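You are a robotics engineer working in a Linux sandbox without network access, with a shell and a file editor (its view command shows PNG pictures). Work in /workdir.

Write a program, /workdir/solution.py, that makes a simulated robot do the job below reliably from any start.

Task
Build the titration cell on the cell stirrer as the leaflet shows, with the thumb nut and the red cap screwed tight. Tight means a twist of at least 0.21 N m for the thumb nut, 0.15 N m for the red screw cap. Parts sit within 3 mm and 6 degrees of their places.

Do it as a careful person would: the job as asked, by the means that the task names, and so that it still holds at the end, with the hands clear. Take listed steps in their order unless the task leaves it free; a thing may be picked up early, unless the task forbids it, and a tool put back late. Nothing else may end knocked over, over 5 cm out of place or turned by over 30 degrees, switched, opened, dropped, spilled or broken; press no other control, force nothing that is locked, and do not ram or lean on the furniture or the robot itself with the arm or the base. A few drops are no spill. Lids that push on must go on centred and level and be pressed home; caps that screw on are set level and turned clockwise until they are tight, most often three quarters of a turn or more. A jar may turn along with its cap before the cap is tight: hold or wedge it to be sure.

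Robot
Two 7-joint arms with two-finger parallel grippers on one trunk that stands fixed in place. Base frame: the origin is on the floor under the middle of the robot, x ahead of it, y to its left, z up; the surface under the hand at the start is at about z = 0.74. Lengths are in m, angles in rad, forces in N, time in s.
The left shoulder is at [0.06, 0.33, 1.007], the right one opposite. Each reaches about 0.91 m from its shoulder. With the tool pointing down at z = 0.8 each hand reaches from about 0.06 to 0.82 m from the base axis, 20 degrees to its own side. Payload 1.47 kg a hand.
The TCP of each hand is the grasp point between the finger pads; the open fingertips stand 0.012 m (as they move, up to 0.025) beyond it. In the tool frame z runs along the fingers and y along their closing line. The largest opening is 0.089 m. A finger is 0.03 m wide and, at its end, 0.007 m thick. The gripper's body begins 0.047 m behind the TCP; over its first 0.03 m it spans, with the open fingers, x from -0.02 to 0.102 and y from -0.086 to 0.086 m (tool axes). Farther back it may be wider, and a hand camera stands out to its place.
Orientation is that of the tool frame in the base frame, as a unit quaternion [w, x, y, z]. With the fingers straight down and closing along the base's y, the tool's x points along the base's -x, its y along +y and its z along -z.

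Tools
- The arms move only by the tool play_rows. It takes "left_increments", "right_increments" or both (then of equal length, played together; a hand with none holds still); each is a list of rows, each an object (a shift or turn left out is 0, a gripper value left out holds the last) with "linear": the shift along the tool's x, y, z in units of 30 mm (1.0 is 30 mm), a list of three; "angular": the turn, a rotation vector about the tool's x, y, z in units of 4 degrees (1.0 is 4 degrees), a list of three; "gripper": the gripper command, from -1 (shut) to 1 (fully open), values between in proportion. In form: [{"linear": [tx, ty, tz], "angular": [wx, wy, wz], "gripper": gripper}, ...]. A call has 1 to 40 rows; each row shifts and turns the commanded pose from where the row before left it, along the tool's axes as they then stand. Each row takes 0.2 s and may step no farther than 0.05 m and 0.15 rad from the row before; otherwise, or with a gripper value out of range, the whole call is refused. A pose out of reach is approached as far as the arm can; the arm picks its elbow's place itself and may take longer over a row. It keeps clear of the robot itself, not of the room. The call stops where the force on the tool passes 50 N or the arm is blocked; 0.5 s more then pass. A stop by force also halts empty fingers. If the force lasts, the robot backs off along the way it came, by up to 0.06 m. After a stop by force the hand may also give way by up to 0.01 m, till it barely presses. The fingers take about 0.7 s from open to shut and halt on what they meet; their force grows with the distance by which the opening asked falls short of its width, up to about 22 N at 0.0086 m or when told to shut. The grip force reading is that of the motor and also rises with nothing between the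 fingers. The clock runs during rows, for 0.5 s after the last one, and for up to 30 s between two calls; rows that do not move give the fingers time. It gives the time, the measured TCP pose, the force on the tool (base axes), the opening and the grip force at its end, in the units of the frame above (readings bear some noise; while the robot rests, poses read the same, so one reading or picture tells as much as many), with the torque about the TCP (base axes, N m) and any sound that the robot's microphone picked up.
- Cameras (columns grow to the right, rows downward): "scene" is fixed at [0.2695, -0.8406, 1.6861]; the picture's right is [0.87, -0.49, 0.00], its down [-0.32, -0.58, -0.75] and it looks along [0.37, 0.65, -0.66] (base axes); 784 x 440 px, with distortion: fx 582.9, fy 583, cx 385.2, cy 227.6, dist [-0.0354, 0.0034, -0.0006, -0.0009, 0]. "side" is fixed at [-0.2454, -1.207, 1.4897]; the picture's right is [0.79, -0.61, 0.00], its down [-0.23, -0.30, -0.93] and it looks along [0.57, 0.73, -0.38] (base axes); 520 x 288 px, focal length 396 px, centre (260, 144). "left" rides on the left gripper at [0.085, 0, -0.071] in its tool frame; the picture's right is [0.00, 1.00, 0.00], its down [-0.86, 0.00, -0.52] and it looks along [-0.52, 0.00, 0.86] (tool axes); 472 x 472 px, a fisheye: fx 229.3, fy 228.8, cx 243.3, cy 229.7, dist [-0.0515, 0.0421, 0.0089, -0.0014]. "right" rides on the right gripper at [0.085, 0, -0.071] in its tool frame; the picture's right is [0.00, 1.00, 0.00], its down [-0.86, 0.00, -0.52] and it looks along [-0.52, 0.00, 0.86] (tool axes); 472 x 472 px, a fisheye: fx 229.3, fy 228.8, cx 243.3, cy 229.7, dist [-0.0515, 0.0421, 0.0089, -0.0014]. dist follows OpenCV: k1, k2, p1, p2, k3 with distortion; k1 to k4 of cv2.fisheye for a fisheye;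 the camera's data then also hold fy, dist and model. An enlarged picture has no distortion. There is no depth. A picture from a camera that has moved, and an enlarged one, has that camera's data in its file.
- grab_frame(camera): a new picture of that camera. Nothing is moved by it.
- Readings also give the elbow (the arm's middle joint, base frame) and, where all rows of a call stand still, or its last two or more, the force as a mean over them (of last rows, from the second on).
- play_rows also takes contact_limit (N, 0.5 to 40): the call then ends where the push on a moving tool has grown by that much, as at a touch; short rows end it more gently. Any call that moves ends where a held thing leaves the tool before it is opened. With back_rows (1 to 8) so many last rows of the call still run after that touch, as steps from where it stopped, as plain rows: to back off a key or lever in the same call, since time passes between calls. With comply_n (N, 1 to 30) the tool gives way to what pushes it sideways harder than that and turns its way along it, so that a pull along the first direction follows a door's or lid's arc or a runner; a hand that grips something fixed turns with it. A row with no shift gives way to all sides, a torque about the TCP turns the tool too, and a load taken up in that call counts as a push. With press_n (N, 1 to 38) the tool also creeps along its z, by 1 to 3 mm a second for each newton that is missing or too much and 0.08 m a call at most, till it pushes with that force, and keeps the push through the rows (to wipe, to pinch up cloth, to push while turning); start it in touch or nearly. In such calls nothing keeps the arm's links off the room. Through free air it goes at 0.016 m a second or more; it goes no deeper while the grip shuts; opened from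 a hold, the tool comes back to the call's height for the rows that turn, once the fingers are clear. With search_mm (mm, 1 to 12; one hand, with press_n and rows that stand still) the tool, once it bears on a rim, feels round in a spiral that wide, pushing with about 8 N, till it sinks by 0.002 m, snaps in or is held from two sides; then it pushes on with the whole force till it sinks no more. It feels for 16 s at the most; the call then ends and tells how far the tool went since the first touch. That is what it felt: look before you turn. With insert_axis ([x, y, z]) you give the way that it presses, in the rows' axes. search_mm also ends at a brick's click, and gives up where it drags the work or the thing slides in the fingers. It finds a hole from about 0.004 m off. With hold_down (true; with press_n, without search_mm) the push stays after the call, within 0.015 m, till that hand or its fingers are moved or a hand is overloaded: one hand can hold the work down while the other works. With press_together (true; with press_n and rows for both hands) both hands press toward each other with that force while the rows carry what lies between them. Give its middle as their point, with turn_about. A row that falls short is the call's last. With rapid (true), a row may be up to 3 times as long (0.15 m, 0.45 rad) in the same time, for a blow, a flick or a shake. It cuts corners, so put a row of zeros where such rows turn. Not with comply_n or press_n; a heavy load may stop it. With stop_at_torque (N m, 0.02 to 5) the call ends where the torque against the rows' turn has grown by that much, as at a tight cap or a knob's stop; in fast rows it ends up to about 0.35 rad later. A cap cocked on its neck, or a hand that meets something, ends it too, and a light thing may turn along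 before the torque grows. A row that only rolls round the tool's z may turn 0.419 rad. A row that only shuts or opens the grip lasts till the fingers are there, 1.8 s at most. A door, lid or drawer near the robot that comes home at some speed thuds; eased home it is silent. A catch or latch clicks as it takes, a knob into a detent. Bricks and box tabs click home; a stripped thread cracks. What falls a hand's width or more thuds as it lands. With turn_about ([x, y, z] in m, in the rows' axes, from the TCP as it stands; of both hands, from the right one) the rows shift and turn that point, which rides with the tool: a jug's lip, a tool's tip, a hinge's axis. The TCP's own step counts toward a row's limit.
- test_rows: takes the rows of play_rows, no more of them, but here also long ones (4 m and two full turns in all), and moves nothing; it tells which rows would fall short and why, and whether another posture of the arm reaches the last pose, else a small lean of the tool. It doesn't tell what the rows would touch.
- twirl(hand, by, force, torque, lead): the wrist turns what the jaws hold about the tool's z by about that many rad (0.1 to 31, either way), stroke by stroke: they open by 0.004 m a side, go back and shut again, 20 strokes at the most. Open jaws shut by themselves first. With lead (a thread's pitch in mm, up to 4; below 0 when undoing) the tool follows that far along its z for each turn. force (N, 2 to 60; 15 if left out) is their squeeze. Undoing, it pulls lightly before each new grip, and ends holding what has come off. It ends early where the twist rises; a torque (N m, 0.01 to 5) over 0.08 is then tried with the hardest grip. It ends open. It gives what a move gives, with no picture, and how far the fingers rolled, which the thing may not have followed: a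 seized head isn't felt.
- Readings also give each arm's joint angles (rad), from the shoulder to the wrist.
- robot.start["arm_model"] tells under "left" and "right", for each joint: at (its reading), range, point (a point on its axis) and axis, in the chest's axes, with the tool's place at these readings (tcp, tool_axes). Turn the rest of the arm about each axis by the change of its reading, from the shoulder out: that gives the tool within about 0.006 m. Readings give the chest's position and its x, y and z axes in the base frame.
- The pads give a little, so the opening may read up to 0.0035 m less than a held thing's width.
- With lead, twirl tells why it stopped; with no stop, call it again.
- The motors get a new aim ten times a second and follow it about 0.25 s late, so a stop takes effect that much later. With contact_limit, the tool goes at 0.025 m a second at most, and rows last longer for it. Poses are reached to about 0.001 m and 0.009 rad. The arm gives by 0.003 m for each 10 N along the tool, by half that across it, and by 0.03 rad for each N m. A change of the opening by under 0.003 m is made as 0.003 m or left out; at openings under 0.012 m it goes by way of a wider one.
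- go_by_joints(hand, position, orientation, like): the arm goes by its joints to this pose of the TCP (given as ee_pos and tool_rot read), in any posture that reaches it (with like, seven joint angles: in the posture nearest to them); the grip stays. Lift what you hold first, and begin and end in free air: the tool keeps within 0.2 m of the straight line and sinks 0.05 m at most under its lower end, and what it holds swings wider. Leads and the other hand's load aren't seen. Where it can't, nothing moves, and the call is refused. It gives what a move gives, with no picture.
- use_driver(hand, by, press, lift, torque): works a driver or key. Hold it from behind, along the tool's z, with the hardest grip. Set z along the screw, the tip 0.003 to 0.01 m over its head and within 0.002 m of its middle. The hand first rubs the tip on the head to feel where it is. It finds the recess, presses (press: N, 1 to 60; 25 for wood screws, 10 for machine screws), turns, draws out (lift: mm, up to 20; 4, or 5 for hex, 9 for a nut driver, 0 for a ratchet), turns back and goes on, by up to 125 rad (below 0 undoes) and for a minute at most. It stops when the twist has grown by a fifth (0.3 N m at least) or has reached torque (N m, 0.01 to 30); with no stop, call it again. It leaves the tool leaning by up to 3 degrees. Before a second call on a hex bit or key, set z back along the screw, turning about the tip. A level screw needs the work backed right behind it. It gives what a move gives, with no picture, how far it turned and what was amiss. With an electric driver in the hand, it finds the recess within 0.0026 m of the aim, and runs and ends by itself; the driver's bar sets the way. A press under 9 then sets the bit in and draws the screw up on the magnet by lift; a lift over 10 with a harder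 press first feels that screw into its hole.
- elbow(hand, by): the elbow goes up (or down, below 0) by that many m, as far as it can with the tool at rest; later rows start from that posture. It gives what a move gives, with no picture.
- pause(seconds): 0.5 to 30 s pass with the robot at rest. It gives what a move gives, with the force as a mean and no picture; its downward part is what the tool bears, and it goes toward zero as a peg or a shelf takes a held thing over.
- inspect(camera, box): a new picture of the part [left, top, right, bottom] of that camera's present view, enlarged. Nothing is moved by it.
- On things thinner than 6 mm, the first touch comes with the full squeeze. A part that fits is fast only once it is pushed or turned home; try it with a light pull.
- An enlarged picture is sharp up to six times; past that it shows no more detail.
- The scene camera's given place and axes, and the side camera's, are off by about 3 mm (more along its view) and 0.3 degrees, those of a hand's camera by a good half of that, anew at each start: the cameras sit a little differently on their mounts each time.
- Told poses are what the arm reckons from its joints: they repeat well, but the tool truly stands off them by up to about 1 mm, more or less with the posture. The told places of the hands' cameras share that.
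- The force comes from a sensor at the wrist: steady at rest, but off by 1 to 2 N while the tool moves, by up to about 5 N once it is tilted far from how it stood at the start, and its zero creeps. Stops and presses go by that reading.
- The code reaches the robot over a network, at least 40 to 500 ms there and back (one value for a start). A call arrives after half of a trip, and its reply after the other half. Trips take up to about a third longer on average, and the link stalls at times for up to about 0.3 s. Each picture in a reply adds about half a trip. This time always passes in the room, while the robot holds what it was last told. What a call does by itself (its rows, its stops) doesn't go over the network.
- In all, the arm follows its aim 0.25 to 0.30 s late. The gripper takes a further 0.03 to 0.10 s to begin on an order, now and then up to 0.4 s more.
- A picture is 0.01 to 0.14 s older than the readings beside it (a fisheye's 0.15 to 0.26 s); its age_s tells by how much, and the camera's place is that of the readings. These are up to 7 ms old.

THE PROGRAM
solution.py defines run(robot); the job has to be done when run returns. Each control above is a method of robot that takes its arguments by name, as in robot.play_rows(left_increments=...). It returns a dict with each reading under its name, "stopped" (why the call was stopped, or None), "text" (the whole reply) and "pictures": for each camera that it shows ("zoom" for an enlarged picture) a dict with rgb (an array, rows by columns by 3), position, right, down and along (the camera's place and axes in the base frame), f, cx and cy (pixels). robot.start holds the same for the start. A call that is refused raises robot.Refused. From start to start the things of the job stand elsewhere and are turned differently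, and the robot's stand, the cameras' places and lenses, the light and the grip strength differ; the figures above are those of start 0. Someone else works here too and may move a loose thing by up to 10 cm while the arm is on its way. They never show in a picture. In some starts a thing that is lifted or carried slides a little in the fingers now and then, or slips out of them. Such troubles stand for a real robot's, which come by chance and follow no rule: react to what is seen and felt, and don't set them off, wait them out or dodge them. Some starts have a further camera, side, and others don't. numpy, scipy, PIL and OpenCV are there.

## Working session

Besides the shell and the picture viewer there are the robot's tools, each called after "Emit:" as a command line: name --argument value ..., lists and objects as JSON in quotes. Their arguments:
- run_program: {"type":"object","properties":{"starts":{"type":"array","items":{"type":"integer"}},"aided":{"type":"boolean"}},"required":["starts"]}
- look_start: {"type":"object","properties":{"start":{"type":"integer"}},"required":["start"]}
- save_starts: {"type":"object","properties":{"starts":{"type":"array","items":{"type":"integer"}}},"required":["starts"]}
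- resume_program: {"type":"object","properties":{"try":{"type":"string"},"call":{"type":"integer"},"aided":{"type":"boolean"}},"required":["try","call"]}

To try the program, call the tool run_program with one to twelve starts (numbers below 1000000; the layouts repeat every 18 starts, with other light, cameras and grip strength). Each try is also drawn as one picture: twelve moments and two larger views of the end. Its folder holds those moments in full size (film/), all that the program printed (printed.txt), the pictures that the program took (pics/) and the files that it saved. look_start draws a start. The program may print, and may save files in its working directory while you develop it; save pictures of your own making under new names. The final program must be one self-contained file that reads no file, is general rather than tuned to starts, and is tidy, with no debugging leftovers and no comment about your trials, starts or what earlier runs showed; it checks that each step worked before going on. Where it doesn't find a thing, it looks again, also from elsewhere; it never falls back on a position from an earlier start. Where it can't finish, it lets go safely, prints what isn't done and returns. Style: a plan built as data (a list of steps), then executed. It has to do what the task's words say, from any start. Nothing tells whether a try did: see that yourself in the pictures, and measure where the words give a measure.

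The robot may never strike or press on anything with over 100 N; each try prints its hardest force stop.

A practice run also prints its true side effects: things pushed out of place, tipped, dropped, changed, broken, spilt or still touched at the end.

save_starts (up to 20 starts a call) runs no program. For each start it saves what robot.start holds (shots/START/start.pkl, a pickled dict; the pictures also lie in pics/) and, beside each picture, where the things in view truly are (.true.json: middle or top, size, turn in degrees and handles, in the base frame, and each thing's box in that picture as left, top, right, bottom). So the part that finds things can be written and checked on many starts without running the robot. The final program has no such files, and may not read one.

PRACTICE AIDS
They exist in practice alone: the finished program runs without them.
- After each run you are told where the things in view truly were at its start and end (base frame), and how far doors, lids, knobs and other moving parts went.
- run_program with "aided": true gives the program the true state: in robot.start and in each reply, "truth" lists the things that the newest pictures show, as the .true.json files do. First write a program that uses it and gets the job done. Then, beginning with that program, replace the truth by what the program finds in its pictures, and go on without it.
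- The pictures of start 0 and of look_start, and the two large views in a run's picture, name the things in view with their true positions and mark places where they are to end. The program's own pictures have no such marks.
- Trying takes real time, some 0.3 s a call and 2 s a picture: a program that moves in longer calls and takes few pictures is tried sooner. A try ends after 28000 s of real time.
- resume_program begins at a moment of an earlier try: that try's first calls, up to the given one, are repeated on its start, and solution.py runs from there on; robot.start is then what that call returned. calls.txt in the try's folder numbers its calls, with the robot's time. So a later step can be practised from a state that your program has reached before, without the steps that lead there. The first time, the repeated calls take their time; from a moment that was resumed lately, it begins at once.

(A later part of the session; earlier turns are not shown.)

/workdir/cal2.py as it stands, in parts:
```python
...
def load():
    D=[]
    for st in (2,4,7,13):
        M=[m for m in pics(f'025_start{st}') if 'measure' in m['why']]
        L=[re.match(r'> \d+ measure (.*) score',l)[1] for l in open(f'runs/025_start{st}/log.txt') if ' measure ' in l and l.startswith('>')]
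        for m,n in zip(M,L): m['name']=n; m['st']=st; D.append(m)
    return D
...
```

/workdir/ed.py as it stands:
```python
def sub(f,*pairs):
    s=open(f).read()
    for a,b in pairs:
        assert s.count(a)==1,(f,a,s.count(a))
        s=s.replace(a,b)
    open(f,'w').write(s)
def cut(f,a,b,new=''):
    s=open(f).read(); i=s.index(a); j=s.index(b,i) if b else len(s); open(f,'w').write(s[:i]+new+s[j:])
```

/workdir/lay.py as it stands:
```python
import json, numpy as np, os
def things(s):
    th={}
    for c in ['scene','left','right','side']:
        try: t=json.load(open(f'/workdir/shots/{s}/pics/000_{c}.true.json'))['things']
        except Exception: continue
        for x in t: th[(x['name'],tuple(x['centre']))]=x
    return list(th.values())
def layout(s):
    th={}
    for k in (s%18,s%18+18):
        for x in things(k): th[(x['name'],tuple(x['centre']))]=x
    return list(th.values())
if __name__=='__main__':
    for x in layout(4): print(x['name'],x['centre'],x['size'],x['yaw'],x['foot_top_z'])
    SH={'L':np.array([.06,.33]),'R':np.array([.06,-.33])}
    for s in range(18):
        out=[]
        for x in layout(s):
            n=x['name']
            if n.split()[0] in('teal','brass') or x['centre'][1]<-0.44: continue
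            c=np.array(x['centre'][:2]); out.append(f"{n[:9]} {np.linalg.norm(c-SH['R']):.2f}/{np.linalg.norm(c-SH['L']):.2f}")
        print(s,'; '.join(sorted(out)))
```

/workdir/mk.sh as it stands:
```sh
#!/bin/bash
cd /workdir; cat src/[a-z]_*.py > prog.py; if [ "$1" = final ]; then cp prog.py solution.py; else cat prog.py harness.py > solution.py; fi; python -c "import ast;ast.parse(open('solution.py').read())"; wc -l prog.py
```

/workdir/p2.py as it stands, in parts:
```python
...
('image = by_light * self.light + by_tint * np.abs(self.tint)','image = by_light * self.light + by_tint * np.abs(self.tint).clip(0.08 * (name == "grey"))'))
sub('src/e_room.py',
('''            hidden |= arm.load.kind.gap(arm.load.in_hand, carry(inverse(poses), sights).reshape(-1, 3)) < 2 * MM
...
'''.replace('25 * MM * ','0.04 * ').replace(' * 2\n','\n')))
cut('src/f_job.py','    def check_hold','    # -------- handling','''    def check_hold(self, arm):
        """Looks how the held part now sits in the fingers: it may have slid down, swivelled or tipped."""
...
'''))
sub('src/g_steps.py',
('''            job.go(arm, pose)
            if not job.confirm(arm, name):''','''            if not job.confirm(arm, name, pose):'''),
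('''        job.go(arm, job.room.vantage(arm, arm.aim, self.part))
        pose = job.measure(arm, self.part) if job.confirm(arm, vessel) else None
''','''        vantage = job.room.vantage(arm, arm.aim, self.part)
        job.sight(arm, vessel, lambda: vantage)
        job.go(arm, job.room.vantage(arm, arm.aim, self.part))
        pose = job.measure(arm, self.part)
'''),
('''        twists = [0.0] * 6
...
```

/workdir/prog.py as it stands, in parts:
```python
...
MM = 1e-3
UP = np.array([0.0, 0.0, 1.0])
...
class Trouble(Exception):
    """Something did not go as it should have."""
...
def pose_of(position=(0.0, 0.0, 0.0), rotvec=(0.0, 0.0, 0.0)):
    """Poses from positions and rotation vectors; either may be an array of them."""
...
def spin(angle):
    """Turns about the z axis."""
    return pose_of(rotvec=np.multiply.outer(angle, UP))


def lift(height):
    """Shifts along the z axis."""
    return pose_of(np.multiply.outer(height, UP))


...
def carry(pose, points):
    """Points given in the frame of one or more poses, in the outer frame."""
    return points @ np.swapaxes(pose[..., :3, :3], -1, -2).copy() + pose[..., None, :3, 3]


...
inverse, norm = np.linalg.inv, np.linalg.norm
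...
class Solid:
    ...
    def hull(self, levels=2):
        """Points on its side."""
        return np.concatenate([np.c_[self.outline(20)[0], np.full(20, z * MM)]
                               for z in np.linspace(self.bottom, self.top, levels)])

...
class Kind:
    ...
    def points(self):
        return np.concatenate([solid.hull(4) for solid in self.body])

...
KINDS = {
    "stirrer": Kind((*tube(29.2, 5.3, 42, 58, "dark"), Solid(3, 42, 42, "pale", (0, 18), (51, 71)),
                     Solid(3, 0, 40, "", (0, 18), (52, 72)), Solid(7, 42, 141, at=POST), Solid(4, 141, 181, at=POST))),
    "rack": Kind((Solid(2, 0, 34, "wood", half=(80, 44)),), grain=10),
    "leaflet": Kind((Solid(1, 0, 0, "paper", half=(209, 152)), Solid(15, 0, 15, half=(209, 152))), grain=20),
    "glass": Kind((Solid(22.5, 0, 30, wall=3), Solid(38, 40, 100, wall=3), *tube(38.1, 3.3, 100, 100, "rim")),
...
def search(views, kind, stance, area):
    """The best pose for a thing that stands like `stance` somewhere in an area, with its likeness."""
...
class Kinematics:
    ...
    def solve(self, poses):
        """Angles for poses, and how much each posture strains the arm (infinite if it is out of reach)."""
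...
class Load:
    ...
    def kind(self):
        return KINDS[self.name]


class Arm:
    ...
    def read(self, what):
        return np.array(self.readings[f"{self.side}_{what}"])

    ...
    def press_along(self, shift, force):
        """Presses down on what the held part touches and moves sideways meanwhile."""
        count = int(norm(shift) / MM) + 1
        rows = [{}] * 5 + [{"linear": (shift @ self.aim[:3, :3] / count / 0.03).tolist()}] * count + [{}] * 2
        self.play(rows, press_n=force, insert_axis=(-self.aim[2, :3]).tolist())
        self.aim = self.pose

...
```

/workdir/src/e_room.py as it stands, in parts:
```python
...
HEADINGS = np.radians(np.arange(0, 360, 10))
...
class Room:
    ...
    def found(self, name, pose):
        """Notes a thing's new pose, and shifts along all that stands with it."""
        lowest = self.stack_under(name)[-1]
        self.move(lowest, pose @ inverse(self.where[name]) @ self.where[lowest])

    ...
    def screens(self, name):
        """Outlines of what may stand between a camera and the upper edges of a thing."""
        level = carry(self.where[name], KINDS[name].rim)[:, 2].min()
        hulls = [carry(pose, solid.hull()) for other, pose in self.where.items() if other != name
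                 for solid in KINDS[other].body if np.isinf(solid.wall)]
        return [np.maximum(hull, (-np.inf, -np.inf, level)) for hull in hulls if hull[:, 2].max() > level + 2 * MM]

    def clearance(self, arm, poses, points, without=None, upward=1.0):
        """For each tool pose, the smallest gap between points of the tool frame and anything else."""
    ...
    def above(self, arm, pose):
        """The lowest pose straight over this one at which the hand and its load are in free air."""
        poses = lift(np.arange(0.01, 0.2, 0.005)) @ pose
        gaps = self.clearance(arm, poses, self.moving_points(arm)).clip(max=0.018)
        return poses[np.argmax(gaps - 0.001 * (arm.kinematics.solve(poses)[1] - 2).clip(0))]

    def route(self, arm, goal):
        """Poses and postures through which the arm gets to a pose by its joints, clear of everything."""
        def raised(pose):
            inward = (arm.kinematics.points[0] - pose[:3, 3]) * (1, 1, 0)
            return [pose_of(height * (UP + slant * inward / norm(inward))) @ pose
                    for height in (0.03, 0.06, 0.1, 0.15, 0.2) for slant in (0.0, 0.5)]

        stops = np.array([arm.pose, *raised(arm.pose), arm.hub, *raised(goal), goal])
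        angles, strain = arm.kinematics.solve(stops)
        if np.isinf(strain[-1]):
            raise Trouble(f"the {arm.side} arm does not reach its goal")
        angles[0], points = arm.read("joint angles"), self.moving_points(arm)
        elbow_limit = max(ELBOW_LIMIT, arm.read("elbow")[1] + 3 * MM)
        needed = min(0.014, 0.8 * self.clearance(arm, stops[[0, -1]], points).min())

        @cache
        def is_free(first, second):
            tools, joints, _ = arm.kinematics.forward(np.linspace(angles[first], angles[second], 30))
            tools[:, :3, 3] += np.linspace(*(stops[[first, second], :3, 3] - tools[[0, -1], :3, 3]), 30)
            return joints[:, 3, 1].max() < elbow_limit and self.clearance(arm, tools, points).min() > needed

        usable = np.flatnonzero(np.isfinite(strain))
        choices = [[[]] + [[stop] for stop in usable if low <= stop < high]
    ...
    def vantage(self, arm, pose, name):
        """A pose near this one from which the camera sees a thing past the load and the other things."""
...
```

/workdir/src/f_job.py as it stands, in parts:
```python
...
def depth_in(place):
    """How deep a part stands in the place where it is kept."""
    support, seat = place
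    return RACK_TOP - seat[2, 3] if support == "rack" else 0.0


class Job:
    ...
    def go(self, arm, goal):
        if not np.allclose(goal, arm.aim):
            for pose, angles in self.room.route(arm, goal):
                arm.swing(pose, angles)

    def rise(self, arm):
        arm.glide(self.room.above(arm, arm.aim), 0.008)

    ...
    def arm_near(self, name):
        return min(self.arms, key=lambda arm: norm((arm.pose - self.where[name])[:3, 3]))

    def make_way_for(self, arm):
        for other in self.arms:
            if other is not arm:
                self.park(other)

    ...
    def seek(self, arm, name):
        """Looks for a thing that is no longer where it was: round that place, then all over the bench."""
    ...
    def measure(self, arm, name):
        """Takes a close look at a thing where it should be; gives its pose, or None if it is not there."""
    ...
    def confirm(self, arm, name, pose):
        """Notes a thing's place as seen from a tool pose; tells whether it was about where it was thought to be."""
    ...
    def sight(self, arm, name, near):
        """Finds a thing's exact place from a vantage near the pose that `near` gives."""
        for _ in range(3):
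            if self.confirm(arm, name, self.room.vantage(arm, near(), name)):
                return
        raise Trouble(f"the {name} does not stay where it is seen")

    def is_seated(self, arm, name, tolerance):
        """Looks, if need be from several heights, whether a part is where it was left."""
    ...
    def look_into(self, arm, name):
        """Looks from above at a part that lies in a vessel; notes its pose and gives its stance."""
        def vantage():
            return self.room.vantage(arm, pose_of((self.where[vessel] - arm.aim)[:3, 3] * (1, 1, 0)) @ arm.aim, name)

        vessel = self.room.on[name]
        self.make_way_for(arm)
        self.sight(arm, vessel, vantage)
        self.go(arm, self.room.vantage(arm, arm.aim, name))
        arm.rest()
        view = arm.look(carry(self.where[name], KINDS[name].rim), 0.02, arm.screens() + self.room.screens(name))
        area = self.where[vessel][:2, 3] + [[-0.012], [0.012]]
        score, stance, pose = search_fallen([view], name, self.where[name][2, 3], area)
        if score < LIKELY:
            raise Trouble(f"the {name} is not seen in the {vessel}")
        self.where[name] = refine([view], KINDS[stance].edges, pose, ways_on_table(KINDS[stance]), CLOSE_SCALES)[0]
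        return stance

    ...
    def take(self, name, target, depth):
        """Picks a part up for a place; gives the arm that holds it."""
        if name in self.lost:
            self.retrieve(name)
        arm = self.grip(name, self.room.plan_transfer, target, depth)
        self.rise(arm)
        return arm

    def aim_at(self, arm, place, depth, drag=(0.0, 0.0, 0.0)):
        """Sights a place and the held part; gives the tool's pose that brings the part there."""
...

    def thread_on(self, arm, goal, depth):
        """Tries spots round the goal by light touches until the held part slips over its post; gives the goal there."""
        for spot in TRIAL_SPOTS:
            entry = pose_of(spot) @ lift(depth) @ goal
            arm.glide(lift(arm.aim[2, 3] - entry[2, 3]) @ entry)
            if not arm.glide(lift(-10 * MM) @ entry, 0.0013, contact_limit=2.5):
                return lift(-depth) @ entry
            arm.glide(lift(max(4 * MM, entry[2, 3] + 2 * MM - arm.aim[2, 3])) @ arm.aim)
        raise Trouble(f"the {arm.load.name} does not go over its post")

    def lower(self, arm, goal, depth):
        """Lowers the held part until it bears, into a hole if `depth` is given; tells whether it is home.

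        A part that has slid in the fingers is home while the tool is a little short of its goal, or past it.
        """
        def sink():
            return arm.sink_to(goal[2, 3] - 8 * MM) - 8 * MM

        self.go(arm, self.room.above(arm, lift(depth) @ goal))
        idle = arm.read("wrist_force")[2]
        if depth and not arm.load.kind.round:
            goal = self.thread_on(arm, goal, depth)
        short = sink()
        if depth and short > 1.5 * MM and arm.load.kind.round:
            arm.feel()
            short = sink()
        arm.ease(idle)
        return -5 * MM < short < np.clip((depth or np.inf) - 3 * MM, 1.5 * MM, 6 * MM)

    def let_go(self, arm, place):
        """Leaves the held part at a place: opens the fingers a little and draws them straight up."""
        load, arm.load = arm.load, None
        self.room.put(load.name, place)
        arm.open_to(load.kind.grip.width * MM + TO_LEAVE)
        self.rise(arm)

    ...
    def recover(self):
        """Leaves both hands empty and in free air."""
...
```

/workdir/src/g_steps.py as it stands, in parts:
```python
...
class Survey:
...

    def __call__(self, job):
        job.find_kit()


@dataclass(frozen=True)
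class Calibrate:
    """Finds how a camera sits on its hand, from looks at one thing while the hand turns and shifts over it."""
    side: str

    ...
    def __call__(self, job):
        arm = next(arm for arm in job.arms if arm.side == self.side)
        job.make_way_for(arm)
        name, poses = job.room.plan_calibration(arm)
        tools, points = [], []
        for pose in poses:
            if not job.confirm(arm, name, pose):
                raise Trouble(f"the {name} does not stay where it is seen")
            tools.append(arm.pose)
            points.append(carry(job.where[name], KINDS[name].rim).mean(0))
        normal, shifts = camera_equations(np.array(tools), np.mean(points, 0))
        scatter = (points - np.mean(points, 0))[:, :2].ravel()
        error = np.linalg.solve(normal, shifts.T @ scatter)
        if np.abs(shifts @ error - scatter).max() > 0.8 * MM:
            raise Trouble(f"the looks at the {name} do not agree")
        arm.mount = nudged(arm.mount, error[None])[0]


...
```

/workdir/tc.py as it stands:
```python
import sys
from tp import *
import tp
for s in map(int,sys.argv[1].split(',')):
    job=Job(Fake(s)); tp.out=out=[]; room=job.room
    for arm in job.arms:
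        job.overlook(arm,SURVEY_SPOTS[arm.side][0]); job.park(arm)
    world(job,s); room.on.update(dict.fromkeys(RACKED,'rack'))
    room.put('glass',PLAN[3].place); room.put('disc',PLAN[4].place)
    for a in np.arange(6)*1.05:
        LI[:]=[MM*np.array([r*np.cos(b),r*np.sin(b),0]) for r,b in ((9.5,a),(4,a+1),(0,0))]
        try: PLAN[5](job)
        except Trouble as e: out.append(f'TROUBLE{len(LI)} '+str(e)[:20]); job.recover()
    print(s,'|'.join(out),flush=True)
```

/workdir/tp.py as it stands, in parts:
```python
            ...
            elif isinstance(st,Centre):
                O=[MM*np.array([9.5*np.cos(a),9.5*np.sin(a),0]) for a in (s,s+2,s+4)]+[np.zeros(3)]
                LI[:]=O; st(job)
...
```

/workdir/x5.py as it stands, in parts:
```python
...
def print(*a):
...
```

```bash
cd /workdir; awk '/== fit the disc/{f=1} /== fit the lid/{f=0} f' runs/040_start69/log.txt | grep -E "^[>!=]|press|searc" | cut -c1-175
```

```text
== fit the disc call 85
> plan disc left cost 2.9 lean 0 head -30 p[0.0, 0.0, 28.0] cpu 1.4
> 92 measure disc score 0.87/0.94 moved [-0.4, -0.9] head -30 err [0.5, -0.3, 0.0] tilt 0 
> seating lean 0 head -10 p[717.0, 163.6, 861.9] cost 2.5
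> 101 measure glass score 0.82/0.85 moved [-0.5, -0.1] head -10 err [0.5, -0.5, 0.0] tilt 0 | hold err [-0.2, -0.4, -0.2] tilt 0
> 109 measure glass score 0.68/0.72 moved [-0.4, -0.3] head -10 err [0.2, 0.2, -0.0] tilt 0 
> 111 offset toppled disc [-7.6, -4.8] fit 0.71 err [-2.4, 0.5, 3.0] tilt 90
== centre the disc call 111
> 114 measure glass score 0.66/0.70 moved [0.1, 0.3] head -10 err [0.3, 0.5, -0.0] tilt 0 
> 116 offset toppled disc [-7.6, -5.1] fit 0.71 err [-2.3, 0.4, 3.0] tilt 90
> plan gas tube right cost 2.4 lean 35 head -70 p[-2.4, 6.5, 101.6] cpu 0.9
> 124 measure gas tube score 0.88/0.96 moved [-0.8, -0.2] head -70 err [-0.6, 0.9, 0.0] tilt 0 
> seating lean 35 head 60 p[704.9, 152.1, 907.2] cost 4.3
> 133 measure glass score 0.78/0.78 moved [0.2, -0.4] head 60 err [0.4, 0.1, -0.0] tilt 0 | hold err [0.2, -0.1, 0.4] tilt 1
> 137 lower short 0.8 True
  138 t240 r play23 {'press': 5.0} p[719.5, 154.4, 896.4] d[14.2, 2.8, -11.6] F[-0.3, 0.4, 0.0] T[-0.05, -0.04, -0.03] w14.7/28 j3 0.05  
> 144 measure glass score 0.75/0.73 moved [0.0, -0.3] head 60 err [0.4, -0.2, -0.0] tilt 0 | hold err [-0.4, -1.1, 0.1] tilt 0
> 146 offset disc [-5.2, -3.6] fit 0.93 err [0.2, -0.7, -0.0] tilt 180
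> seating lean 35 head 50 p[706.5, 153.7, 899.0] cost 6.8
> 149 measure glass score 0.80/0.80 moved [-0.2, 0.2] head 50 err [0.3, 0.0, -0.0] tilt 0 | hold err [-0.4, -1.1, 0.1] tilt 0
> 153 lower short 0.0 True
  154 t264 r play16 {'press': 5.0} p[713.6, 158.5, 898.3] d[6.7, 4.7, -0.7] F[-0.6, 0.6, 5.0] T[0.05, -0.03, -0.01] w14.7/28 j3 0.03  
> 160 measure glass score 0.75/0.75 moved [0.1, 0.3] head 50 err [0.4, 0.3, -0.0] tilt 0 | hold err [2.6, 1.9, 0.1] tilt 5
> 162 offset disc [-4.3, -4.3] fit 0.94 err [0.1, -0.0, -0.0] tilt 180
> seating lean 35 head 20 p[705.2, 156.5, 899.0] cost 6.3
> 165 measure glass score 0.81/0.82 moved [-0.4, -0.1] head 20 err [-0.0, 0.2, -0.0] tilt 0 | hold err [1.8, 0.3, -0.0] tilt 5
> 170 lower short -0.4 True
  171 t292 r play20 {'press': 5.0} p[715.0, 164.8, 896.1] d[10.2, 8.2, -2.4] F[0.3, -0.5, 4.9] T[-0.11, 0.01, 0.01] w14.7/28 j3 -0.02  
> 177 measure glass score 0.82/0.82 moved [0.1, 0.1] head 20 err [0.1, -0.7, -0.0] tilt 0 | hold err [7.7, 2.9, -1.2] tilt 16
> 179 offset disc [-7.7, -2.7] fit 0.93 err [-0.6, -0.3, -0.0] tilt 180
> seating lean 35 head 60 p[704.7, 154.3, 899.0] cost 5.4
> 182 measure glass score 0.78/0.79 moved [0.2, -0.0] head 60 err [0.3, -0.7, -0.0] tilt 0 | hold err [3.8, 6.5, -1.1] tilt 16
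> 185 lower short 13.8 False
> 191 measure glass score 0.66/0.66 moved [0.1, -0.6] head 60 err [-0.6, -0.3, -0.0] tilt 0 | hold err [4.4, 6.4, -0.9] tilt 15
> 194 offset disc [-8.5, -3.6] fit 0.75 err [-0.2, 0.1, -0.0] tilt 180
> seating lean 35 head 60 p[704.1, 152.8, 899.0] cost 5.7
> 197 measure glass score 0.79/0.80 moved [0.3, 0.4] head 60 err [-0.3, 0.1, -0.0] tilt 0 | hold err [3.8, 6.6, -0.8] tilt 15
> 203 lower short 13.2 False
> 209 measure glass score 0.72/0.72 moved [-0.4, -0.5] head 60 err [0.3, -0.4, -0.0] tilt 0 | hold err [3.7, 6.1, -0.6] tilt 14
> 211 offset disc [-8.7, -4.5] fit 0.93 err [0.6, 0.2, -0.0] tilt 180
> seating lean 35 head 60 p[703.8, 151.8, 899.0] cost 6.2
> 214 measure glass score 0.79/0.79 moved [-0.2, 0.1] head 60 err [0.1, -0.2, -0.0] tilt 0 | hold err [3.3, 6.3, -0.8] tilt 14
> 219 lower short 13.1 False
> 225 measure glass score 0.64/0.65 moved [1.0, 0.1] head 60 err [0.2, -1.2, -0.0] tilt 0 | hold err [3.8, 5.1, -0.4] tilt 12
> 227 offset disc [-8.1, -3.7] fit 0.74 err [0.0, 0.1, -0.0] tilt 180
> seating lean 35 head 60 p[705.3, 152.8, 899.0] cost 5.9
> 230 measure glass score 0.79/0.79 moved [0.2, 0.8] head 60 err [0.4, -0.4, -0.0] tilt 0 | hold err [3.0, 5.1, -0.6] tilt 13
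> 234 lower short -1.1 True
  235 t382 r play22 {'press': 5.0} p[719.6, 160.2, 895.7] d[12.6, 6.5, -2.2] F[-1.2, 0.6, 4.6] T[-0.08, 0.13, -0.01] w14.7/28 j3 0.02  
> 241 measure glass score 0.62/0.67 moved [-1.7, -1.7] head 60 err [-0.3, -1.1, -0.0] tilt 0 | hold err [4.5, 7.3, -1.1] tilt 16
> 244 offset disc [-2.7, -7.4] fit 0.79 err [-0.1, -0.4, -0.0] tilt 180
> seating lean 35 head 20 p[706.0, 152.1, 899.0] cost 4.1
> 247 measure glass score 0.82/0.82 moved [0.4, 0.8] head 20 err [0.1, -0.2, -0.0] tilt 0 | hold err [7.9, 2.6, -1.0] tilt 16
> 253 lower short 12.3 False
> 259 measure glass score 0.82/0.83 moved [-0.5, -0.1] head 20 err [-0.4, -0.3, -0.0] tilt 0 | hold err [7.7, 2.5, -1.3] tilt 15
> 261 offset disc [-4.6, -8.8] fit 0.82 err [-0.0, -0.1, -0.0] tilt 180
> seating lean 35 head 20 p[704.1, 151.4, 899.0] cost 5.1
> 264 measure glass score 0.81/0.83 moved [-0.4, -0.1] head 20 err [-0.8, -0.4, -0.0] tilt 0 | hold err [7.3, 2.3, -1.5] tilt 15
> 269 lower short 13.1 False
!! TROUBLE 270 the disc does not come to lie in the middle
> seating lean 35 head -70 p[704.0, -243.5, 846.0] cost 0.5
> 275 measure rack score 0.48/0.62 moved [0.1, -1.9] head -70 err [0.3, -1.0, 0.0] tilt 0 yaw -0.6 | hold err [2.5, -7.6, -0.6] tilt 14
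  278 t456 r play8 {'press': 8, 'searc': 4} p[708.3, -248.2, 861.4] d[3.7, -3.7, -11.7] F[1.1, -0.4, 5.1] T[0.04, -0.08, 0.0] w14.3/28 j3 -0.06  the right tool went since the 
> 279 lower short 13.0 False
> seating lean 35 head -70 p[704.6, -244.9, 846.0] cost 0.5
> 283 measure rack score 0.17/0.30 moved [-3.9, 7.3] head -70 err [-16.6, -8.7, 0.0] tilt 0 yaw -6.9 | hold err [6.1, -17.2, -14.0] tilt 38
> 287 measure rack score 0.25/0.31 moved [-3.5, 9.0] head -70 err [-16.2, -7.0, 0.0] tilt 0 yaw -0.7 | hold err [6.8, -16.6, -13.7] tilt 38
> 290 search rack 0.86 moved [13.0, 16.0] cpu 0.7 err [-0.1, 0.4, -0.0] tilt 0 yaw -0.1
> SEEK rack [677.9, -185.6, 740.0] err [-0.1, 0.4, -0.0] tilt 0 yaw -0.1
> 294 measure rack score 0.48/0.66 moved [-0.5, -1.0] head -62 err [-0.6, -0.6, -0.0] tilt 0 yaw 0.1 | hold err [8.3, -15.8, -14.3] tilt 38
  298 t493 r play8 {'press': 8, 'searc': 4} p[726.8, -232.9, 809.8] d[4.2, -7.7, -45.7] F[0.0, -0.3, 1.5] T[-0.01, -0.02, 0.03] w14.3/28 j3 0.01 STOP stopped in row 8 (right h
> 299 lower short -7.5 False
> seating lean 35 head -62 p[722.1, -223.8, 846.0] cost 0.5
> 303 measure rack score 0.45/0.60 moved [-10.3, -3.9] head -62 err [0.1, -0.5, -0.0] tilt 0 yaw -0.4 | hold err [12.8, -24.5, -50.8] tilt 71
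> 306 measure rack score 0.37/0.48 moved [-0.5, 0.3] head -65 err [-0.4, -0.2, -0.0] tilt 0 yaw 0.1 | hold err [11.6, -25.5, -51.2] tilt 71
  309 t513 r play8 {'press': 8, 'searc': 4} p[710.3, -228.9, 851.9] d[0.5, 0.7, -30.7] F[-0.2, 0.4, 0.0] T[-0.05, -0.02, 0.02] w14.3/28 j3 -0.01 STOP stopped in row 8 (right h
> 310 lower short 5.8 True
> 312 RECOVERED
== centre the disc call 312
! route Trouble: the right arm does not reach its goal
! look_into Trouble: the right arm does not reach its goal
!! TROUBLE 312 the right arm does not reach its goal
> 314 RECOVERED
== centre the disc call 314
! route Trouble: the right arm does not reach its goal
! look_into Trouble: the right arm does not reach its goal
!! TROUBLE 314 the right arm does not reach its goal
> 316 RECOVERED
== centre the disc call 316
! route Trouble: the right arm does not reach its goal
! look_into Trouble: the right arm does not reach its goal
!! TROUBLE 316 the right arm does not reach its goal
> 318 RECOVERED
```

```bash
cd /workdir; python ev.py 040 | sed 's/cam.*off/off/; s/ fit 0\.[0-9]* err [^'"'"']*//g' | grep -v "does not stay\|SEEK" | awk '/^# 040_start69/{s=1;print;next} /^#/{s=0} !s' | cut -c1-220; cat > t1.py <<'E'
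"drags: angle off the closing axis, rod tilt before/after, follow ratio"
import glob,re,ast,numpy as np
for d in sorted(glob.glob('runs/028*')+glob.glob('runs/03[019]*')+glob.glob('runs/040*')):
    L=open(d+'/log.txt').read().split('\n'); o=[]; off=None; dr=None; tilt=0
    for l in L:
        if l.startswith('== fit the lid'): break
        m=re.match(r'> seating lean (\S+) head (\S+)',l)
        if m: lean,head=int(m[1]),int(m[2])
        m=re.search(r"'press': 5.0} p\S+ \S+ \S+ d(\[.*?\])",l)
        if m: dr=np.array(ast.literal_eval(m[1]))[:2]; t0=tilt; h=head; ln=lean
        m=re.search(r'hold err .* tilt (\d+)',l)
        if m: tilt=int(m[1])
        m=re.match(r'> \d+ offset (?:toppled disc |disc )?(\[.*?\])',l)
        if m:
            new=np.array(ast.literal_eval(m[1]))
            if dr is not None:
                a=np.degrees(np.arcsin(abs(np.cos(np.arctan2(dr[1],dr[0])-np.radians(h)))))
                n=np.linalg.norm(dr); o.append(f"L{ln} a{a:.0f} n{n:.0f} f{(new-off)@dr/n:.1f} t{t0}>{tilt}")
            off=new; dr=None
    if o: print(d[5:],' | '.join(o))
E
python t1.py
```

```text
# 040_start54 nut/cap calls [101, 52] off ['disc [-3.1, -0.0]', 'disc [-3.5, 0.2]', 'disc [-0.5, 0.6]']
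   472 fit the wide sleeve hold [-0.6, 1.6, -3.2] tilt 1
# 040_start55 nut/cap calls [115, 54] off ['disc [-1.0, -0.5]', 'disc [-0.7, -0.3]']
# 040_start56 nut/cap calls [107, 59] off ['disc [-0.9, 1.1]', 'disc [0.9, 0.8]']
   139 fit the glass call  hold [-0.7, 1.9, 0.1] tilt 0
   163 fit the disc call 1 hold [-2.6, 1.4, 0.4] tilt 0
   195 fit the lid call 18 hold [1.4, 2.8, -0.2] tilt 0
   197 hold lid was [1.5, 2.8, 0.3] tilt 0/0 yaw 0.1 fit 0.38 [1.8, 3.9, -3.9] tilt 0/0 yaw 1.6 head -106 w 18.0
   > 206 lower short -4.3 True
   226 fit the thumb nut c hold [-2.0, 1.5, -0.3] tilt 0
   382 fit the red cap cal hold [-2.2, 1.4, -0.1] tilt 0
# 040_start57 nut/cap calls [141, 56] off ['disc [2.7, -5.0]', 'disc [2.8, -5.0]', 'disc [2.7, -2.3]', 'disc [1.6, -0.7]', 'disc [0.0, 0.7]']
   162 centre the disc cal hold [-0.7, 1.9, 0.0] tilt 0
   !! TROUBLE 196 the fingers did not close on the lid
   > 201 search lid 0.66 moved [55.0, -74.0] cpu 0.2 err [0.6, -0.8, 0.0] tilt 0 yaw 0.2
   430 fit the red cap cal hold [0.4, 2.0, -0.2] tilt 0
   509 fit the right sleev hold [-1.0, 2.0, 0.0] tilt 1
# 040_start58 nut/cap calls [102, 60] off ['disc [-3.5, -2.2]', 'disc [-3.6, -2.1]', 'disc [-1.1, -1.7]', 'disc [0.3, 0.4]']
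   184 centre the disc cal hold [0.8, -2.3, 0.2] tilt 1
   194 centre the disc cal hold [0.8, -1.9, 0.6] tilt 0
   199 centre the disc cal hold [2.0, -0.7, -0.3] tilt 0
   216 centre the disc cal hold [0.5, 2.3, -0.1] tilt 0
   219 t feel centre the disc cal
   238 fit the lid call 22 hold [-0.3, -0.2, 3.6] tilt 0
   240 hold lid was [-0.5, -0.2, 3.0] tilt 0/0 yaw -0.4 fit 0.34 [-0.3, -0.5, -1.4] tilt 0/0 yaw 0.1 head -65 w 17.8
   > 246 lower short 3.5 True
   269 fit the thumb nut c hold [2.1, 1.0, -0.1] tilt 0
   273 t feel fit the thumb nut c
   396 fit the septum call hold [2.1, 0.5, -0.0] tilt 14
   400 t feel fit the septum call
   507 fit the right sleev hold [2.0, -1.1, 0.3] tilt 0
   511 t feel fit the right sleev
   531 fit the left sleeve hold [0.1, 2.2, -0.0] tilt 0
   553 fit the wide sleeve hold [1.9, 1.2, -0.3] tilt 0
   556 t feel fit the wide sleeve
   599 fit the gas tube ca hold [2.1, -1.8, -0.3] tilt 1
   622 fit the generator c hold [2.7, 0.5, -0.1] tilt 1
   645 fit the drying tube hold [1.9, 1.0, 0.3] tilt 1
# 040_start59 nut/cap calls [162, 52] off ['toppled disc [-8.2, -3.8]', 'toppled disc [-8.1, -3.5]', 'disc [-6.6, -1.8]', 'disc [-1.9, -0.6]', 'disc [-1.2, 0.5]']
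   > 62 search glass 0.87 moved [-70.0, 62.0] cpu 0.1 err [0.5, 0.6, 0.0] tilt 0
   75 fit the glass call  hold [-0.9, 0.8, 7.6] tilt 1
   79 t1 feel fit the glass call
   > 81 lower short 5.1 True
   199 fit the lid call 18 hold [0.8, 0.9, 5.7] tilt 4
   201 hold lid was [0.7, 1.5, 1.2] tilt 0/4 yaw 2.0 fit 0.50 [0.9, -0.2, -1.3] tilt 0/4 yaw -0.2 head -64 w 16.8
   > 207 lower short -2.0 True
   516 t feel fit the right sleev
   560 fit the wide sleeve hold [-0.7, -0.0, -1.9] tilt 0
# 040_start62 nut/cap calls [114, 56] off ['disc [-1.7, -1.7]', 'disc [-1.5, -1.8]', 'disc [0.5, 0.2]']
   78 fit the glass call  hold [0.2, -2.0, -0.1] tilt 0
# 040_start63 nut/cap calls [101, 60] off ['toppled disc [4.7, -5.3]', 'toppled disc [4.9, -5.4]', 'disc [5.1, -8.4]', 'disc [1.8, -1.2]', 'disc [0.8, -0.4]']
   492 t feel fit the left sleeve
# 040_start64 nut/cap calls [101, 53] off ['disc [-8.5, -2.7]', 'disc [-8.3, -3.0]', 'disc [-2.0, -0.3]', 'disc [-0.9, 0.5]']
   !! TROUBLE 194 the fingers did not close on the lid
   > 199 search lid 0.70 moved [31.0, 94.0] cpu 0.2 err [1.6, 0.5, 0.0] tilt 0 yaw -0.2
   368 t feel fit the septum call
# 040_start68 nut/cap calls [106, 54] off ['disc [-0.0, 0.0]', 'disc [-0.1, 0.1]']
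   !! TROUBLE 97 the fingers did not close on the disc
   > 102 search disc 0.87 moved [2.0, 88.0] cpu 0.1 err [1.0, 2.0, 0.0] tilt 0
   322 t feel fit the septum call
# 040_start69 nut/cap calls [137] off ['toppled disc [-7.6, -4.8]', 'toppled disc [-7.6, -5.1]', 'disc [-5.2, -3.6]', 'disc [-4.3, -4.3]', 'disc [-7.7, -2.7]', 'disc [-8.5, -3.6]', 'disc [-8.7, -4.5]', 'disc [-8.1, -3.7]
# 040_start71 nut/cap calls [133, 54] off ['disc [-0.2, -0.9]', 'disc [-0.1, -0.8]']
   > 73 search glass 0.93 moved [87.0, 40.0] cpu 0.4 err [0.1, 1.4, 0.0] tilt 0
   493 t feel fit the wide sleeve
028_start1 L10 a22 n13 f1.6 t0>1 | L10 a24 n8 f6.9 t1>1 | L10 a10 n2 f0.1 t1>1 | L10 a32 n1 f0.6 t1>1
028_start3 L15 a35 n4 f2.7 t0>0
028_start4 L0 a8 n2 f0.5 t0>0
028_start5 L0 a14 n6 f4.5 t0>0
030_start18 L15 a12 n5 f1.5 t0>1 | L15 a20 n4 f1.6 t1>1 | L15 a52 n2 f1.0 t1>1
030_start23 L0 a17 n2 f0.6 t0>0 | L0 a1 n2 f0.2 t0>1 | L0 a0 n2 f0.1 t0>1 | L0 a3 n2 f0.1 t0>1 | L0 a11 n2 f0.3 t0>1
030_start27 L10 a12 n5 f2.7 t0>1 | L10 a1 n2 f0.7 t1>1 | L10 a4 n2 f0.3 t1>1
030_start28 L15 a45 n7 f3.0 t0>1 | L15 a35 n5 f0.5 t0>1 | L15 a25 n3 f0.8 t0>0 | L15 a21 n3 f1.0 t1>1 | L15 a42 n3 f0.1 t0>1 | L15 a57 n2 f0.4 t0>1
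030_start29 L5 a13 n3 f2.3 t0>0
030_start32 L10 a41 n2 f1.6 t0>0
030_start33 L40 a23 n7 f5.2 t0>1 | L40 a24 n2 f1.2 t0>1
031_start36 L15 a6 n9 f7.2 t0>0
031_start39 L15 a4 n3 f0.7 t0>1
031_start40 L0 a2 n11 f8.1 t0>0 | L0 a2 n4 f-0.1 t0>0 | L0 a4 n4 f0.4 t0>0
031_start44 L15 a12 n3 f2.5 t0>0
039_start51 L40 a34 n10 f6.9 t0>1 | L40 a39 n10 f16.1 t0>4 | L40 a21 n11 f-2.7 t3>2 | L40 a29 n16 f-1.5 t2>2 | L40 a18 n13 f2.2 t1>2 | L40 a38 n16 f12.3 t2>1
040_start54 L15 a16 n6 f3.0 t0>0
040_start57 L15 a5 n6 f2.5 t0>0 | L15 a0 n6 f1.9 t1>0 | L15 a4 n7 f2.1 t0>0
040_start58 L0 a1 n5 f2.4 t1>0 | L0 a11 n6 f2.5 t0>0
040_start59 L0 a2 n17 f2.0 t0>0 | L0 a15 n8 f4.9 t0>0 | L0 a0 n5 f1.0 t0>0
040_start62 L10 a25 n5 f2.8 t0>0
040_start63 L15 a6 n14 f-2.6 t0>0 | L15 a5 n12 f7.9 t0>1 | L15 a5 n5 f1.3 t0>1
040_start64 L15 a35 n11 f6.9 t0>0 | L15 a23 n5 f1.3 t0>1
040_start69 L35 a41 n14 f2.6 t1>0 | L35 a75 n8 f0.3 t0>5 | L35 a71 n13 f-1.6 t5>16 | L35 a57 n14 f3.1 t13>16
```

```bash
cd /workdir; cp -r src src_bak_0200; cat > e1.py <<'E'
from ed import *
sub('src/e_room.py',
("""        hulls = [carry(pose, solid.hull()) for other, pose in self.where.items() if other != name
""","""        hulls = [carry(pose, solid.hull()) for other, pose in self.where.items() if other not in (name, "leaflet")
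"""),
("""    def route(self, arm, goal):
""",'''    def over(self, arm, name):
        """The hand's pose brought over a thing, and turned about the vertical no more than the arm needs."""
        turns = HEADINGS - np.pi
        poses = spin(turns) @ arm.aim
        poses[:, :3, 3] = *self.where[name][:2, 3], arm.aim[2, 3]
        pose = poses[np.argmin(arm.kinematics.solve(poses)[1] + 3 * np.abs(turns))]
        return self.above(arm, lift(-0.01) @ pose)

    def route(self, arm, goal):
'''),
("""        needed = min(0.014, 0.8 * self.clearance(arm, stops[[0, -1]], points).min())
""","""        at_start, at_goal = self.clearance(arm, stops[[0, -1]], points)
        needed = min(0.014, 0.8 * at_start, 0.8 * max(at_goal, 0))
"""))
sub('src/f_job.py',
("""        def vantage():
            return self.room.vantage(arm, pose_of((self.where[vessel] - arm.aim)[:3, 3] * (1, 1, 0)) @ arm.aim, name)

        vessel = self.room.on[name]
        self.make_way_for(arm)
        self.sight(arm, vessel, vantage)
""","""        vessel = self.room.on[name]
        self.make_way_for(arm)
        self.sight(arm, vessel, lambda: self.room.vantage(arm, self.room.over(arm, vessel), name))
"""),
('''    def thread_on(self, arm, goal, depth):
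        """Tries spots round the goal by light touches until the held part slips over its post; gives the goal there."""
''','''    def find_entry(self, arm, goal, depth):
        """Tries spots round the goal by light touches until the held part enters; gives the goal there."""
'''),
("""does not go over its post")""","""does not enter its place")"""),
("""        A part that has slid in the fingers is home while the tool is a little short of its goal, or past it.
""","""        A part that goes deep finds its entry by touches, as rubbing would tilt it in the fingers. One that has slid
        in the fingers is home while the tool is a little short of its goal, or past it.
"""),
("""        idle = arm.read("wrist_force")[2]
        if depth and not arm.load.kind.round:
            goal = self.thread_on(arm, goal, depth)
        short = sink()
        if depth and short > 1.5 * MM and arm.load.kind.round:
""","""        idle, deep = arm.read("wrist_force")[2], depth > 0.02
        if deep:
            goal = self.find_entry(arm, goal, depth)
        short = sink()
        if depth and not deep and short > 1.5 * MM:
"""),
("""        for _ in range(3):
            self.rise(arm)
            if self.lower(arm, self.aim_at(arm, place, depth_in(place)), depth_in(place)):
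                break
        self.let_go(arm, place)
""","""        for _ in range(2):
            self.rise(arm)
            if self.lower(arm, self.aim_at(arm, place, depth_in(place)), depth_in(place)) or not place[0]:
                return self.let_go(arm, place)
        raise Trouble(f"the {arm.load.name} does not go back into the {place[0]}")
"""))
sub('src/g_steps.py',
("""            if not job.confirm(arm, name, pose):
                raise Trouble(f"the {name} does not stay where it is seen")
            tools.append(arm.pose)
            points.append(carry(job.where[name], KINDS[name].rim).mean(0))
""","""            job.go(arm, pose)
            seen = job.measure(arm, name)
            if seen is None:
                job.seek(arm, name)
                raise Trouble(f"the {name} does not stay where it is seen")
            tools.append(arm.pose)
            points.append(carry(seen, KINDS[name].rim).mean(0))
            job.room.found(name, pose_of(np.mean(points, 0) - points[-1]) @ seen)
"""))
cut('src/g_steps.py',"""    def __call__(self, job):
        vessel, arm = job.room.on[self.part], job.arm_near(self.part)""","""

@dataclass(frozen=True)
class Screw""",'''    @staticmethod
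    def steady(way, closing):
        """The way, turned if need be toward the fingers' closing line: a drag across it would tilt the rod."""
        closing = closing * np.copysign(1, closing @ way)
        return carry(spin(np.clip(np.arcsin(np.cross(closing, way)[2]), -0.5, 0.5)), closing[None])[0]

    def __call__(self, job):
        vessel, arm = job.room.on[self.part], job.arm_near(self.part)
        slack, way = 2.5 * MM, np.zeros(3)      # how far the rod goes before the part follows, and its last way
        for tolerance in MM * np.linspace(self.tolerance, 1.7 * self.tolerance, 9):
            stance = job.look_into(arm, self.part)
            top = job.where[self.part] @ lift(KINDS[stance].height)
            offset, axis, flat = (top - job.where[vessel])[:3, 3] * (1, 1, 0), top[:3, 0], stance == self.part
            if flat and norm(offset) < tolerance:
                return job.recover()
            # a part on its edge is tipped over, toward the middle
            shift = -offset if flat else axis * (offset @ axis - np.copysign(14 * MM, offset @ axis)) - offset
            place = vessel, inverse(job.where[vessel]) @ top
            depth = KINDS[vessel].height - place[1][2, 3]
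            if not arm.load:
                arm = job.take(self.rod, place, depth)
            goal = job.aim_at(arm, place, depth, shift / norm(shift))
            if flat:
                slack = np.clip(slack - 0.7 * offset @ way, MM, 6 * MM)
                way = self.steady(shift / norm(shift), goal[:3, 1])
                shift = way * (shift @ way + slack)
            if job.lower(arm, goal, 0.0):
                arm.press_along(shift, 5.0)
            elif flat:
                raise Trouble(f"the {self.rod} does not meet the {self.part}")
            job.rise(arm)
        raise Trouble(f"the {self.part} does not come to lie in the middle")
''')
E
python e1.py; ./mk.sh; sed -i 's/j.go(a,j.room.vantage(a,pose_of((j.where\[.glass.\]-a.aim)\[:3,3\]\*(1,1,0))@a.aim,n))/j.go(a,j.room.vantage(a,j.room.over(a,"glass"),n))/' tp.py; grep -n "def li" -A2 tp.py
```

```text
1508 prog.py
39:def li(j,a,n):
40-    j.go(a,j.room.vantage(a,j.room.over(a,"glass"),n)); j.where[n]=pose_of(LI.pop(0) if LI else (0,0,0))@j.where['glass']@lift(0.004); return n
41-Job.look_into=li
```

```bash
cd /workdir; (python tp.py 0,3,8,15 > tp_a.txt 2>&1 & python tc.py 15,10,3 > tp_b.txt 2>&1; wait); cat tp_a.txt tp_b.txt; cat mkres.py
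```

```text
0 gl l15:1|di r0:3|ga r15:2|TROUBLE the gas tube cannot be brought to its place
3 gl l15:1|di l15:4|ga r15:2|TROUBLE the gas tube cannot be brought to its place
8 gl l0:0|di l0:2|ga r15:2|TROUBLE the gas tube cannot be brought to its place
15 gl l5:1|di l0:3|ga r40:4|li l5h-160:2|th l20:1|S l30/1.6|se r30:4|re l10:1|S l0/2.3|ri l25:4|le l20:3|wi l15:2|bl l35:2|ga r40:3|ge l15:2|dr l30:1
15 TROUBLE3 the left arm does no|TROUBLE3 the left arm does no|TROUBLE3 the left arm does no|TROUBLE3 the left arm does no|TROUBLE3 the left arm does no|TROUBLE3 the left arm does no
10 ga r20:2|ga r20:2|ga r20:2|ga r15:2|ga r15:2|ga r20:2
3 TROUBLE3 the right arm does n|TROUBLE3 the right arm does n|TROUBLE3 the right arm does n|TROUBLE3 the right arm does n|TROUBLE3 the right arm does n|TROUBLE3 the right arm does n
"mkres.py RUN n code : experiment that rebuilds the Job as it was at picture n of a run (for resume_program)"
import sys,pickle,numpy as np
run,n,code=sys.argv[1],int(sys.argv[2]),sys.argv[3]
M=[m for m in pickle.load(open(f'runs/{run}/meta.pkl','rb')) if 'where' in m and m['n']<=n]
st=pickle.load(open(f"shots/{run.split('start')[1]}/start.pkl",'rb'))
L=lambda x:np.asarray(x).tolist()
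cams={s:[m for m in M if m['side']==s][-1] for s in ('left','right')}
S=dict(arm_model=st['arm_model'],pictures={s:dict(f=float(st['pictures'][s]['f']),cx=float(st['pictures'][s]['cx']),cy=float(st['pictures'][s]['cy']),rgb=[0]*472) for s in cams})
print(f"""
def _exp(robot):
    robot.start=dict(robot.start,**{S!r}); robot.start['chest position']={L(st['chest position'])}
    job=Job(robot); job.where.update({{k:np.array(v) for k,v in { {k:L(v) for k,v in M[-1]['where'].items()} !r}.items()}}); job.room.on.update({M[-1]['on']!r})
    for arm,(mount,white) in zip(job.arms,{[(L(c['mount']),L(c['white'])) for c in cams.values()]!r}): arm.mount,arm.white=np.array(mount),np.array(white,np.float32)
    {code}
_run=_exp
""")
```

```bash
cd /workdir; cat > e1.py <<'E'
from ed import *
sub('src/e_room.py',
("""        poses[:, :3, 3] = *self.where[name][:2, 3], arm.aim[2, 3]
        pose = poses[np.argmin(arm.kinematics.solve(poses)[1] + 3 * np.abs(turns))]
        return self.above(arm, lift(-0.01) @ pose)
""","""        poses[:, :3, 3] = self.where[name][:3, 3] + KINDS[name].height * UP
        strain = arm.kinematics.solve(lift(0.1) @ poses)[1].clip(max=20)
        return self.above(arm, poses[np.argmin(strain + 3 * np.abs(turns))])
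"""))
E
python e1.py; ./mk.sh; sed -i 's/O=\[MM\*np.array(\[9.5\*np.cos(a),9.5\*np.sin(a),0\]) for a in (s,s+2,s+4)\]/O=[MM*np.array([r*np.cos(a),r*np.sin(a),0]) for r,a in ((9.5,s),(5,s+2),(4,s+4))]/' tp.py;  (python tp.py 0,3,8,9,10 > tp_a.txt 2>&1 & python tc.py 15,10,3,0,8 > tp_b.txt 2>&1; wait); cat tp_a.txt tp_b.txt; ls shots | tr '\n' ' '
```

```text
1508 prog.py
0 gl l15:1|di r0:3|ga r15:2|li l0h180:1|th r0:1|S r0/2.3|se r10:2|re l0:1|S l0/2.3|ri r5:2|le r15:3|wi r5:3|bl r25:2|ga r10:1|ge r20:3|dr r10:1
3 gl l15:1|di l15:4|ga r15:2|li l15h30:2|th l30:2|S r35/1.6|se r5:2|re r10:1|S r15/2.1|ri r15:3|le r15:3|wi r15:3|bl r20:2|ga r20:2|ge l35:3|dr r20:1
8 gl l0:0|di l0:2|ga r15:2|li l5h0:1|th l5:1|S l5/2.3|se r5:2|re r5:1|S l5/2.3|ri r10:2|le r10:3|wi r15:2|bl r20:2|ga r15:1|ge r15:3|dr r15:1
9 gl l0:0|di r0:3|ga r15:2|li l15h-70:2|th l0:1|S r0/2.3|se r10:3|re r15:1|S l0/2.3|ri r5:2|le l10:2|wi l5:2|bl l25:2|ga r10:1|ge r10:2|dr r10:1
10 gl l0:0|di l0:2|ga r15:2|li l0h0:1|th l10:1|S l0/2.3|se r10:3|re l15:1|S l0/2.3|ri r15:3|le r5:2|wi r20:3|bl r15:2|ga r25:2|ge l0:1|dr r15:1
15 ga r40:3|ga r40:3|ga r40:4|ga r40:3|ga r40:3|ga r40:4
10 ga r20:2|ga r20:2|ga r20:2|ga r15:2|ga r15:2|ga r20:2
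3 ga r20:2|ga r20:2|ga r20:3|ga r15:2|ga r15:2|ga r30:2
0 ga r15:2|ga r15:2|ga r15:2|ga r10:2|ga r10:2|ga r15:2
8 ga r15:2|ga r15:2|ga r35:2|ga r10:2|ga r10:2|ga r35:2
0 1 10 11 12 13 14 15 16 17 18 19 2 20 21 22 23 24 25 26 27 28 29 3 30 31 32 33 34 35 4 5 51 6 7 8 9 
```

Emit:
save_starts --starts '[69]'

```text
shots/69: start.pkl, pics/000_scene.true.json, pics/000_right.true.json, pics/000_left.true.json, pics/000_side.true.json
```

```bash
cd /workdir; ./mk.sh && python mkres.py 040_start69 111 "[attempt(job,st) for st in PLAN[5:6]]" >> solution.py; sed -n 108,113p runs/040_start69/calls.txt | cut -c1-100
```

```text
1508 prog.py
108 189.0 s pause
109 189.2 s inspect
110 190.7 s pause
111 190.9 s inspect
112 192.4 s go_by_joints
113 193.6 s pause
```

Emit:
resume_program --try "040_start69" --call 111 --aided true

```text
start 69: the program ran to its end; ended at 383 s after 120 calls; force stops 0; side effects: none; picture: runs/042_start69/film.png
truly, at the start (base frame, m): cell stirrer middle [0.734, 0.158, 0.831], turned -109.0 degrees; glass cell body middle [0.571, 0.126, 0.79], turned 130.0 degrees; stirring disc middle [0.555, 0.015, 0.745], turned -60.0 degrees; cell lid middle [0.747, 0.328, 0.76], turned 147.0 degrees; rubber septum middle [0.659, -0.266, 0.774], turned -72.0 degrees; wide joint sleeve middle [0.622, -0.152, 0.772], turned -72.0 degrees; narrow joint sleeve middle [0.634, -0.19, 0.772], turned -72.0 degrees; narrow joint sleeve middle [0.647, -0.228, 0.772], turned -72.0 degrees; generator electrode middle [0.649, 0.019, 0.785], turned 33.0 degrees; orange drying tube middle [0.684, -0.174, 0.793], turned -72.0 degrees; black indicator electrode middle [0.696, -0.213, 0.796], turned -72.0 degrees; gas inlet tube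 middle [0.708, -0.251, 0.794], turned -72.0 degrees; thumb nut middle [0.759, 0.039, 0.748], turned 120.0 degrees; red screw cap middle [0.659, -0.046, 0.751], turned -160.0 degrees; brass spacer middle [0.64, -0.605, 0.748], turned 90.0 degrees; brass spacer middle [0.64, -0.555, 0.748], turned 90.0 degrees
truly, at the end (base frame, m): cell stirrer middle [0.734, 0.158, 0.831], turned -109.0 degrees; glass cell body middle [0.717, 0.164, 0.832], turned 141.0 degrees; stirring disc middle [0.718, 0.162, 0.791], turned 133.0 degrees; cell lid middle [0.747, 0.328, 0.76], turned 147.0 degrees; rubber septum middle [0.659, -0.266, 0.774], turned -72.0 degrees; wide joint sleeve middle [0.622, -0.152, 0.772], turned -72.0 degrees; narrow joint sleeve middle [0.634, -0.19, 0.772], turned -72.0 degrees; narrow joint sleeve middle [0.647, -0.228, 0.772], turned -72.0 degrees; generator electrode middle [0.649, 0.019, 0.785], turned 33.0 degrees; orange drying tube middle [0.684, -0.174, 0.793], turned -72.0 degrees; black indicator electrode middle [0.696, -0.213, 0.796], turned -72.0 degrees; gas inlet tube middle [0.709, -0.25, 0.794], turned -73.0 degrees; thumb nut middle [0.759, 0.039, 0.748], turned 120.0 degrees; red screw cap middle [0.659, -0.046, 0.751], turned -160.0 degrees; electrode holder middle [0.665, -0.201, 0.757], turned -72.0 degrees; turntable knob middle [0.65, -0.495, 0.748], turned 90.0 degrees
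```

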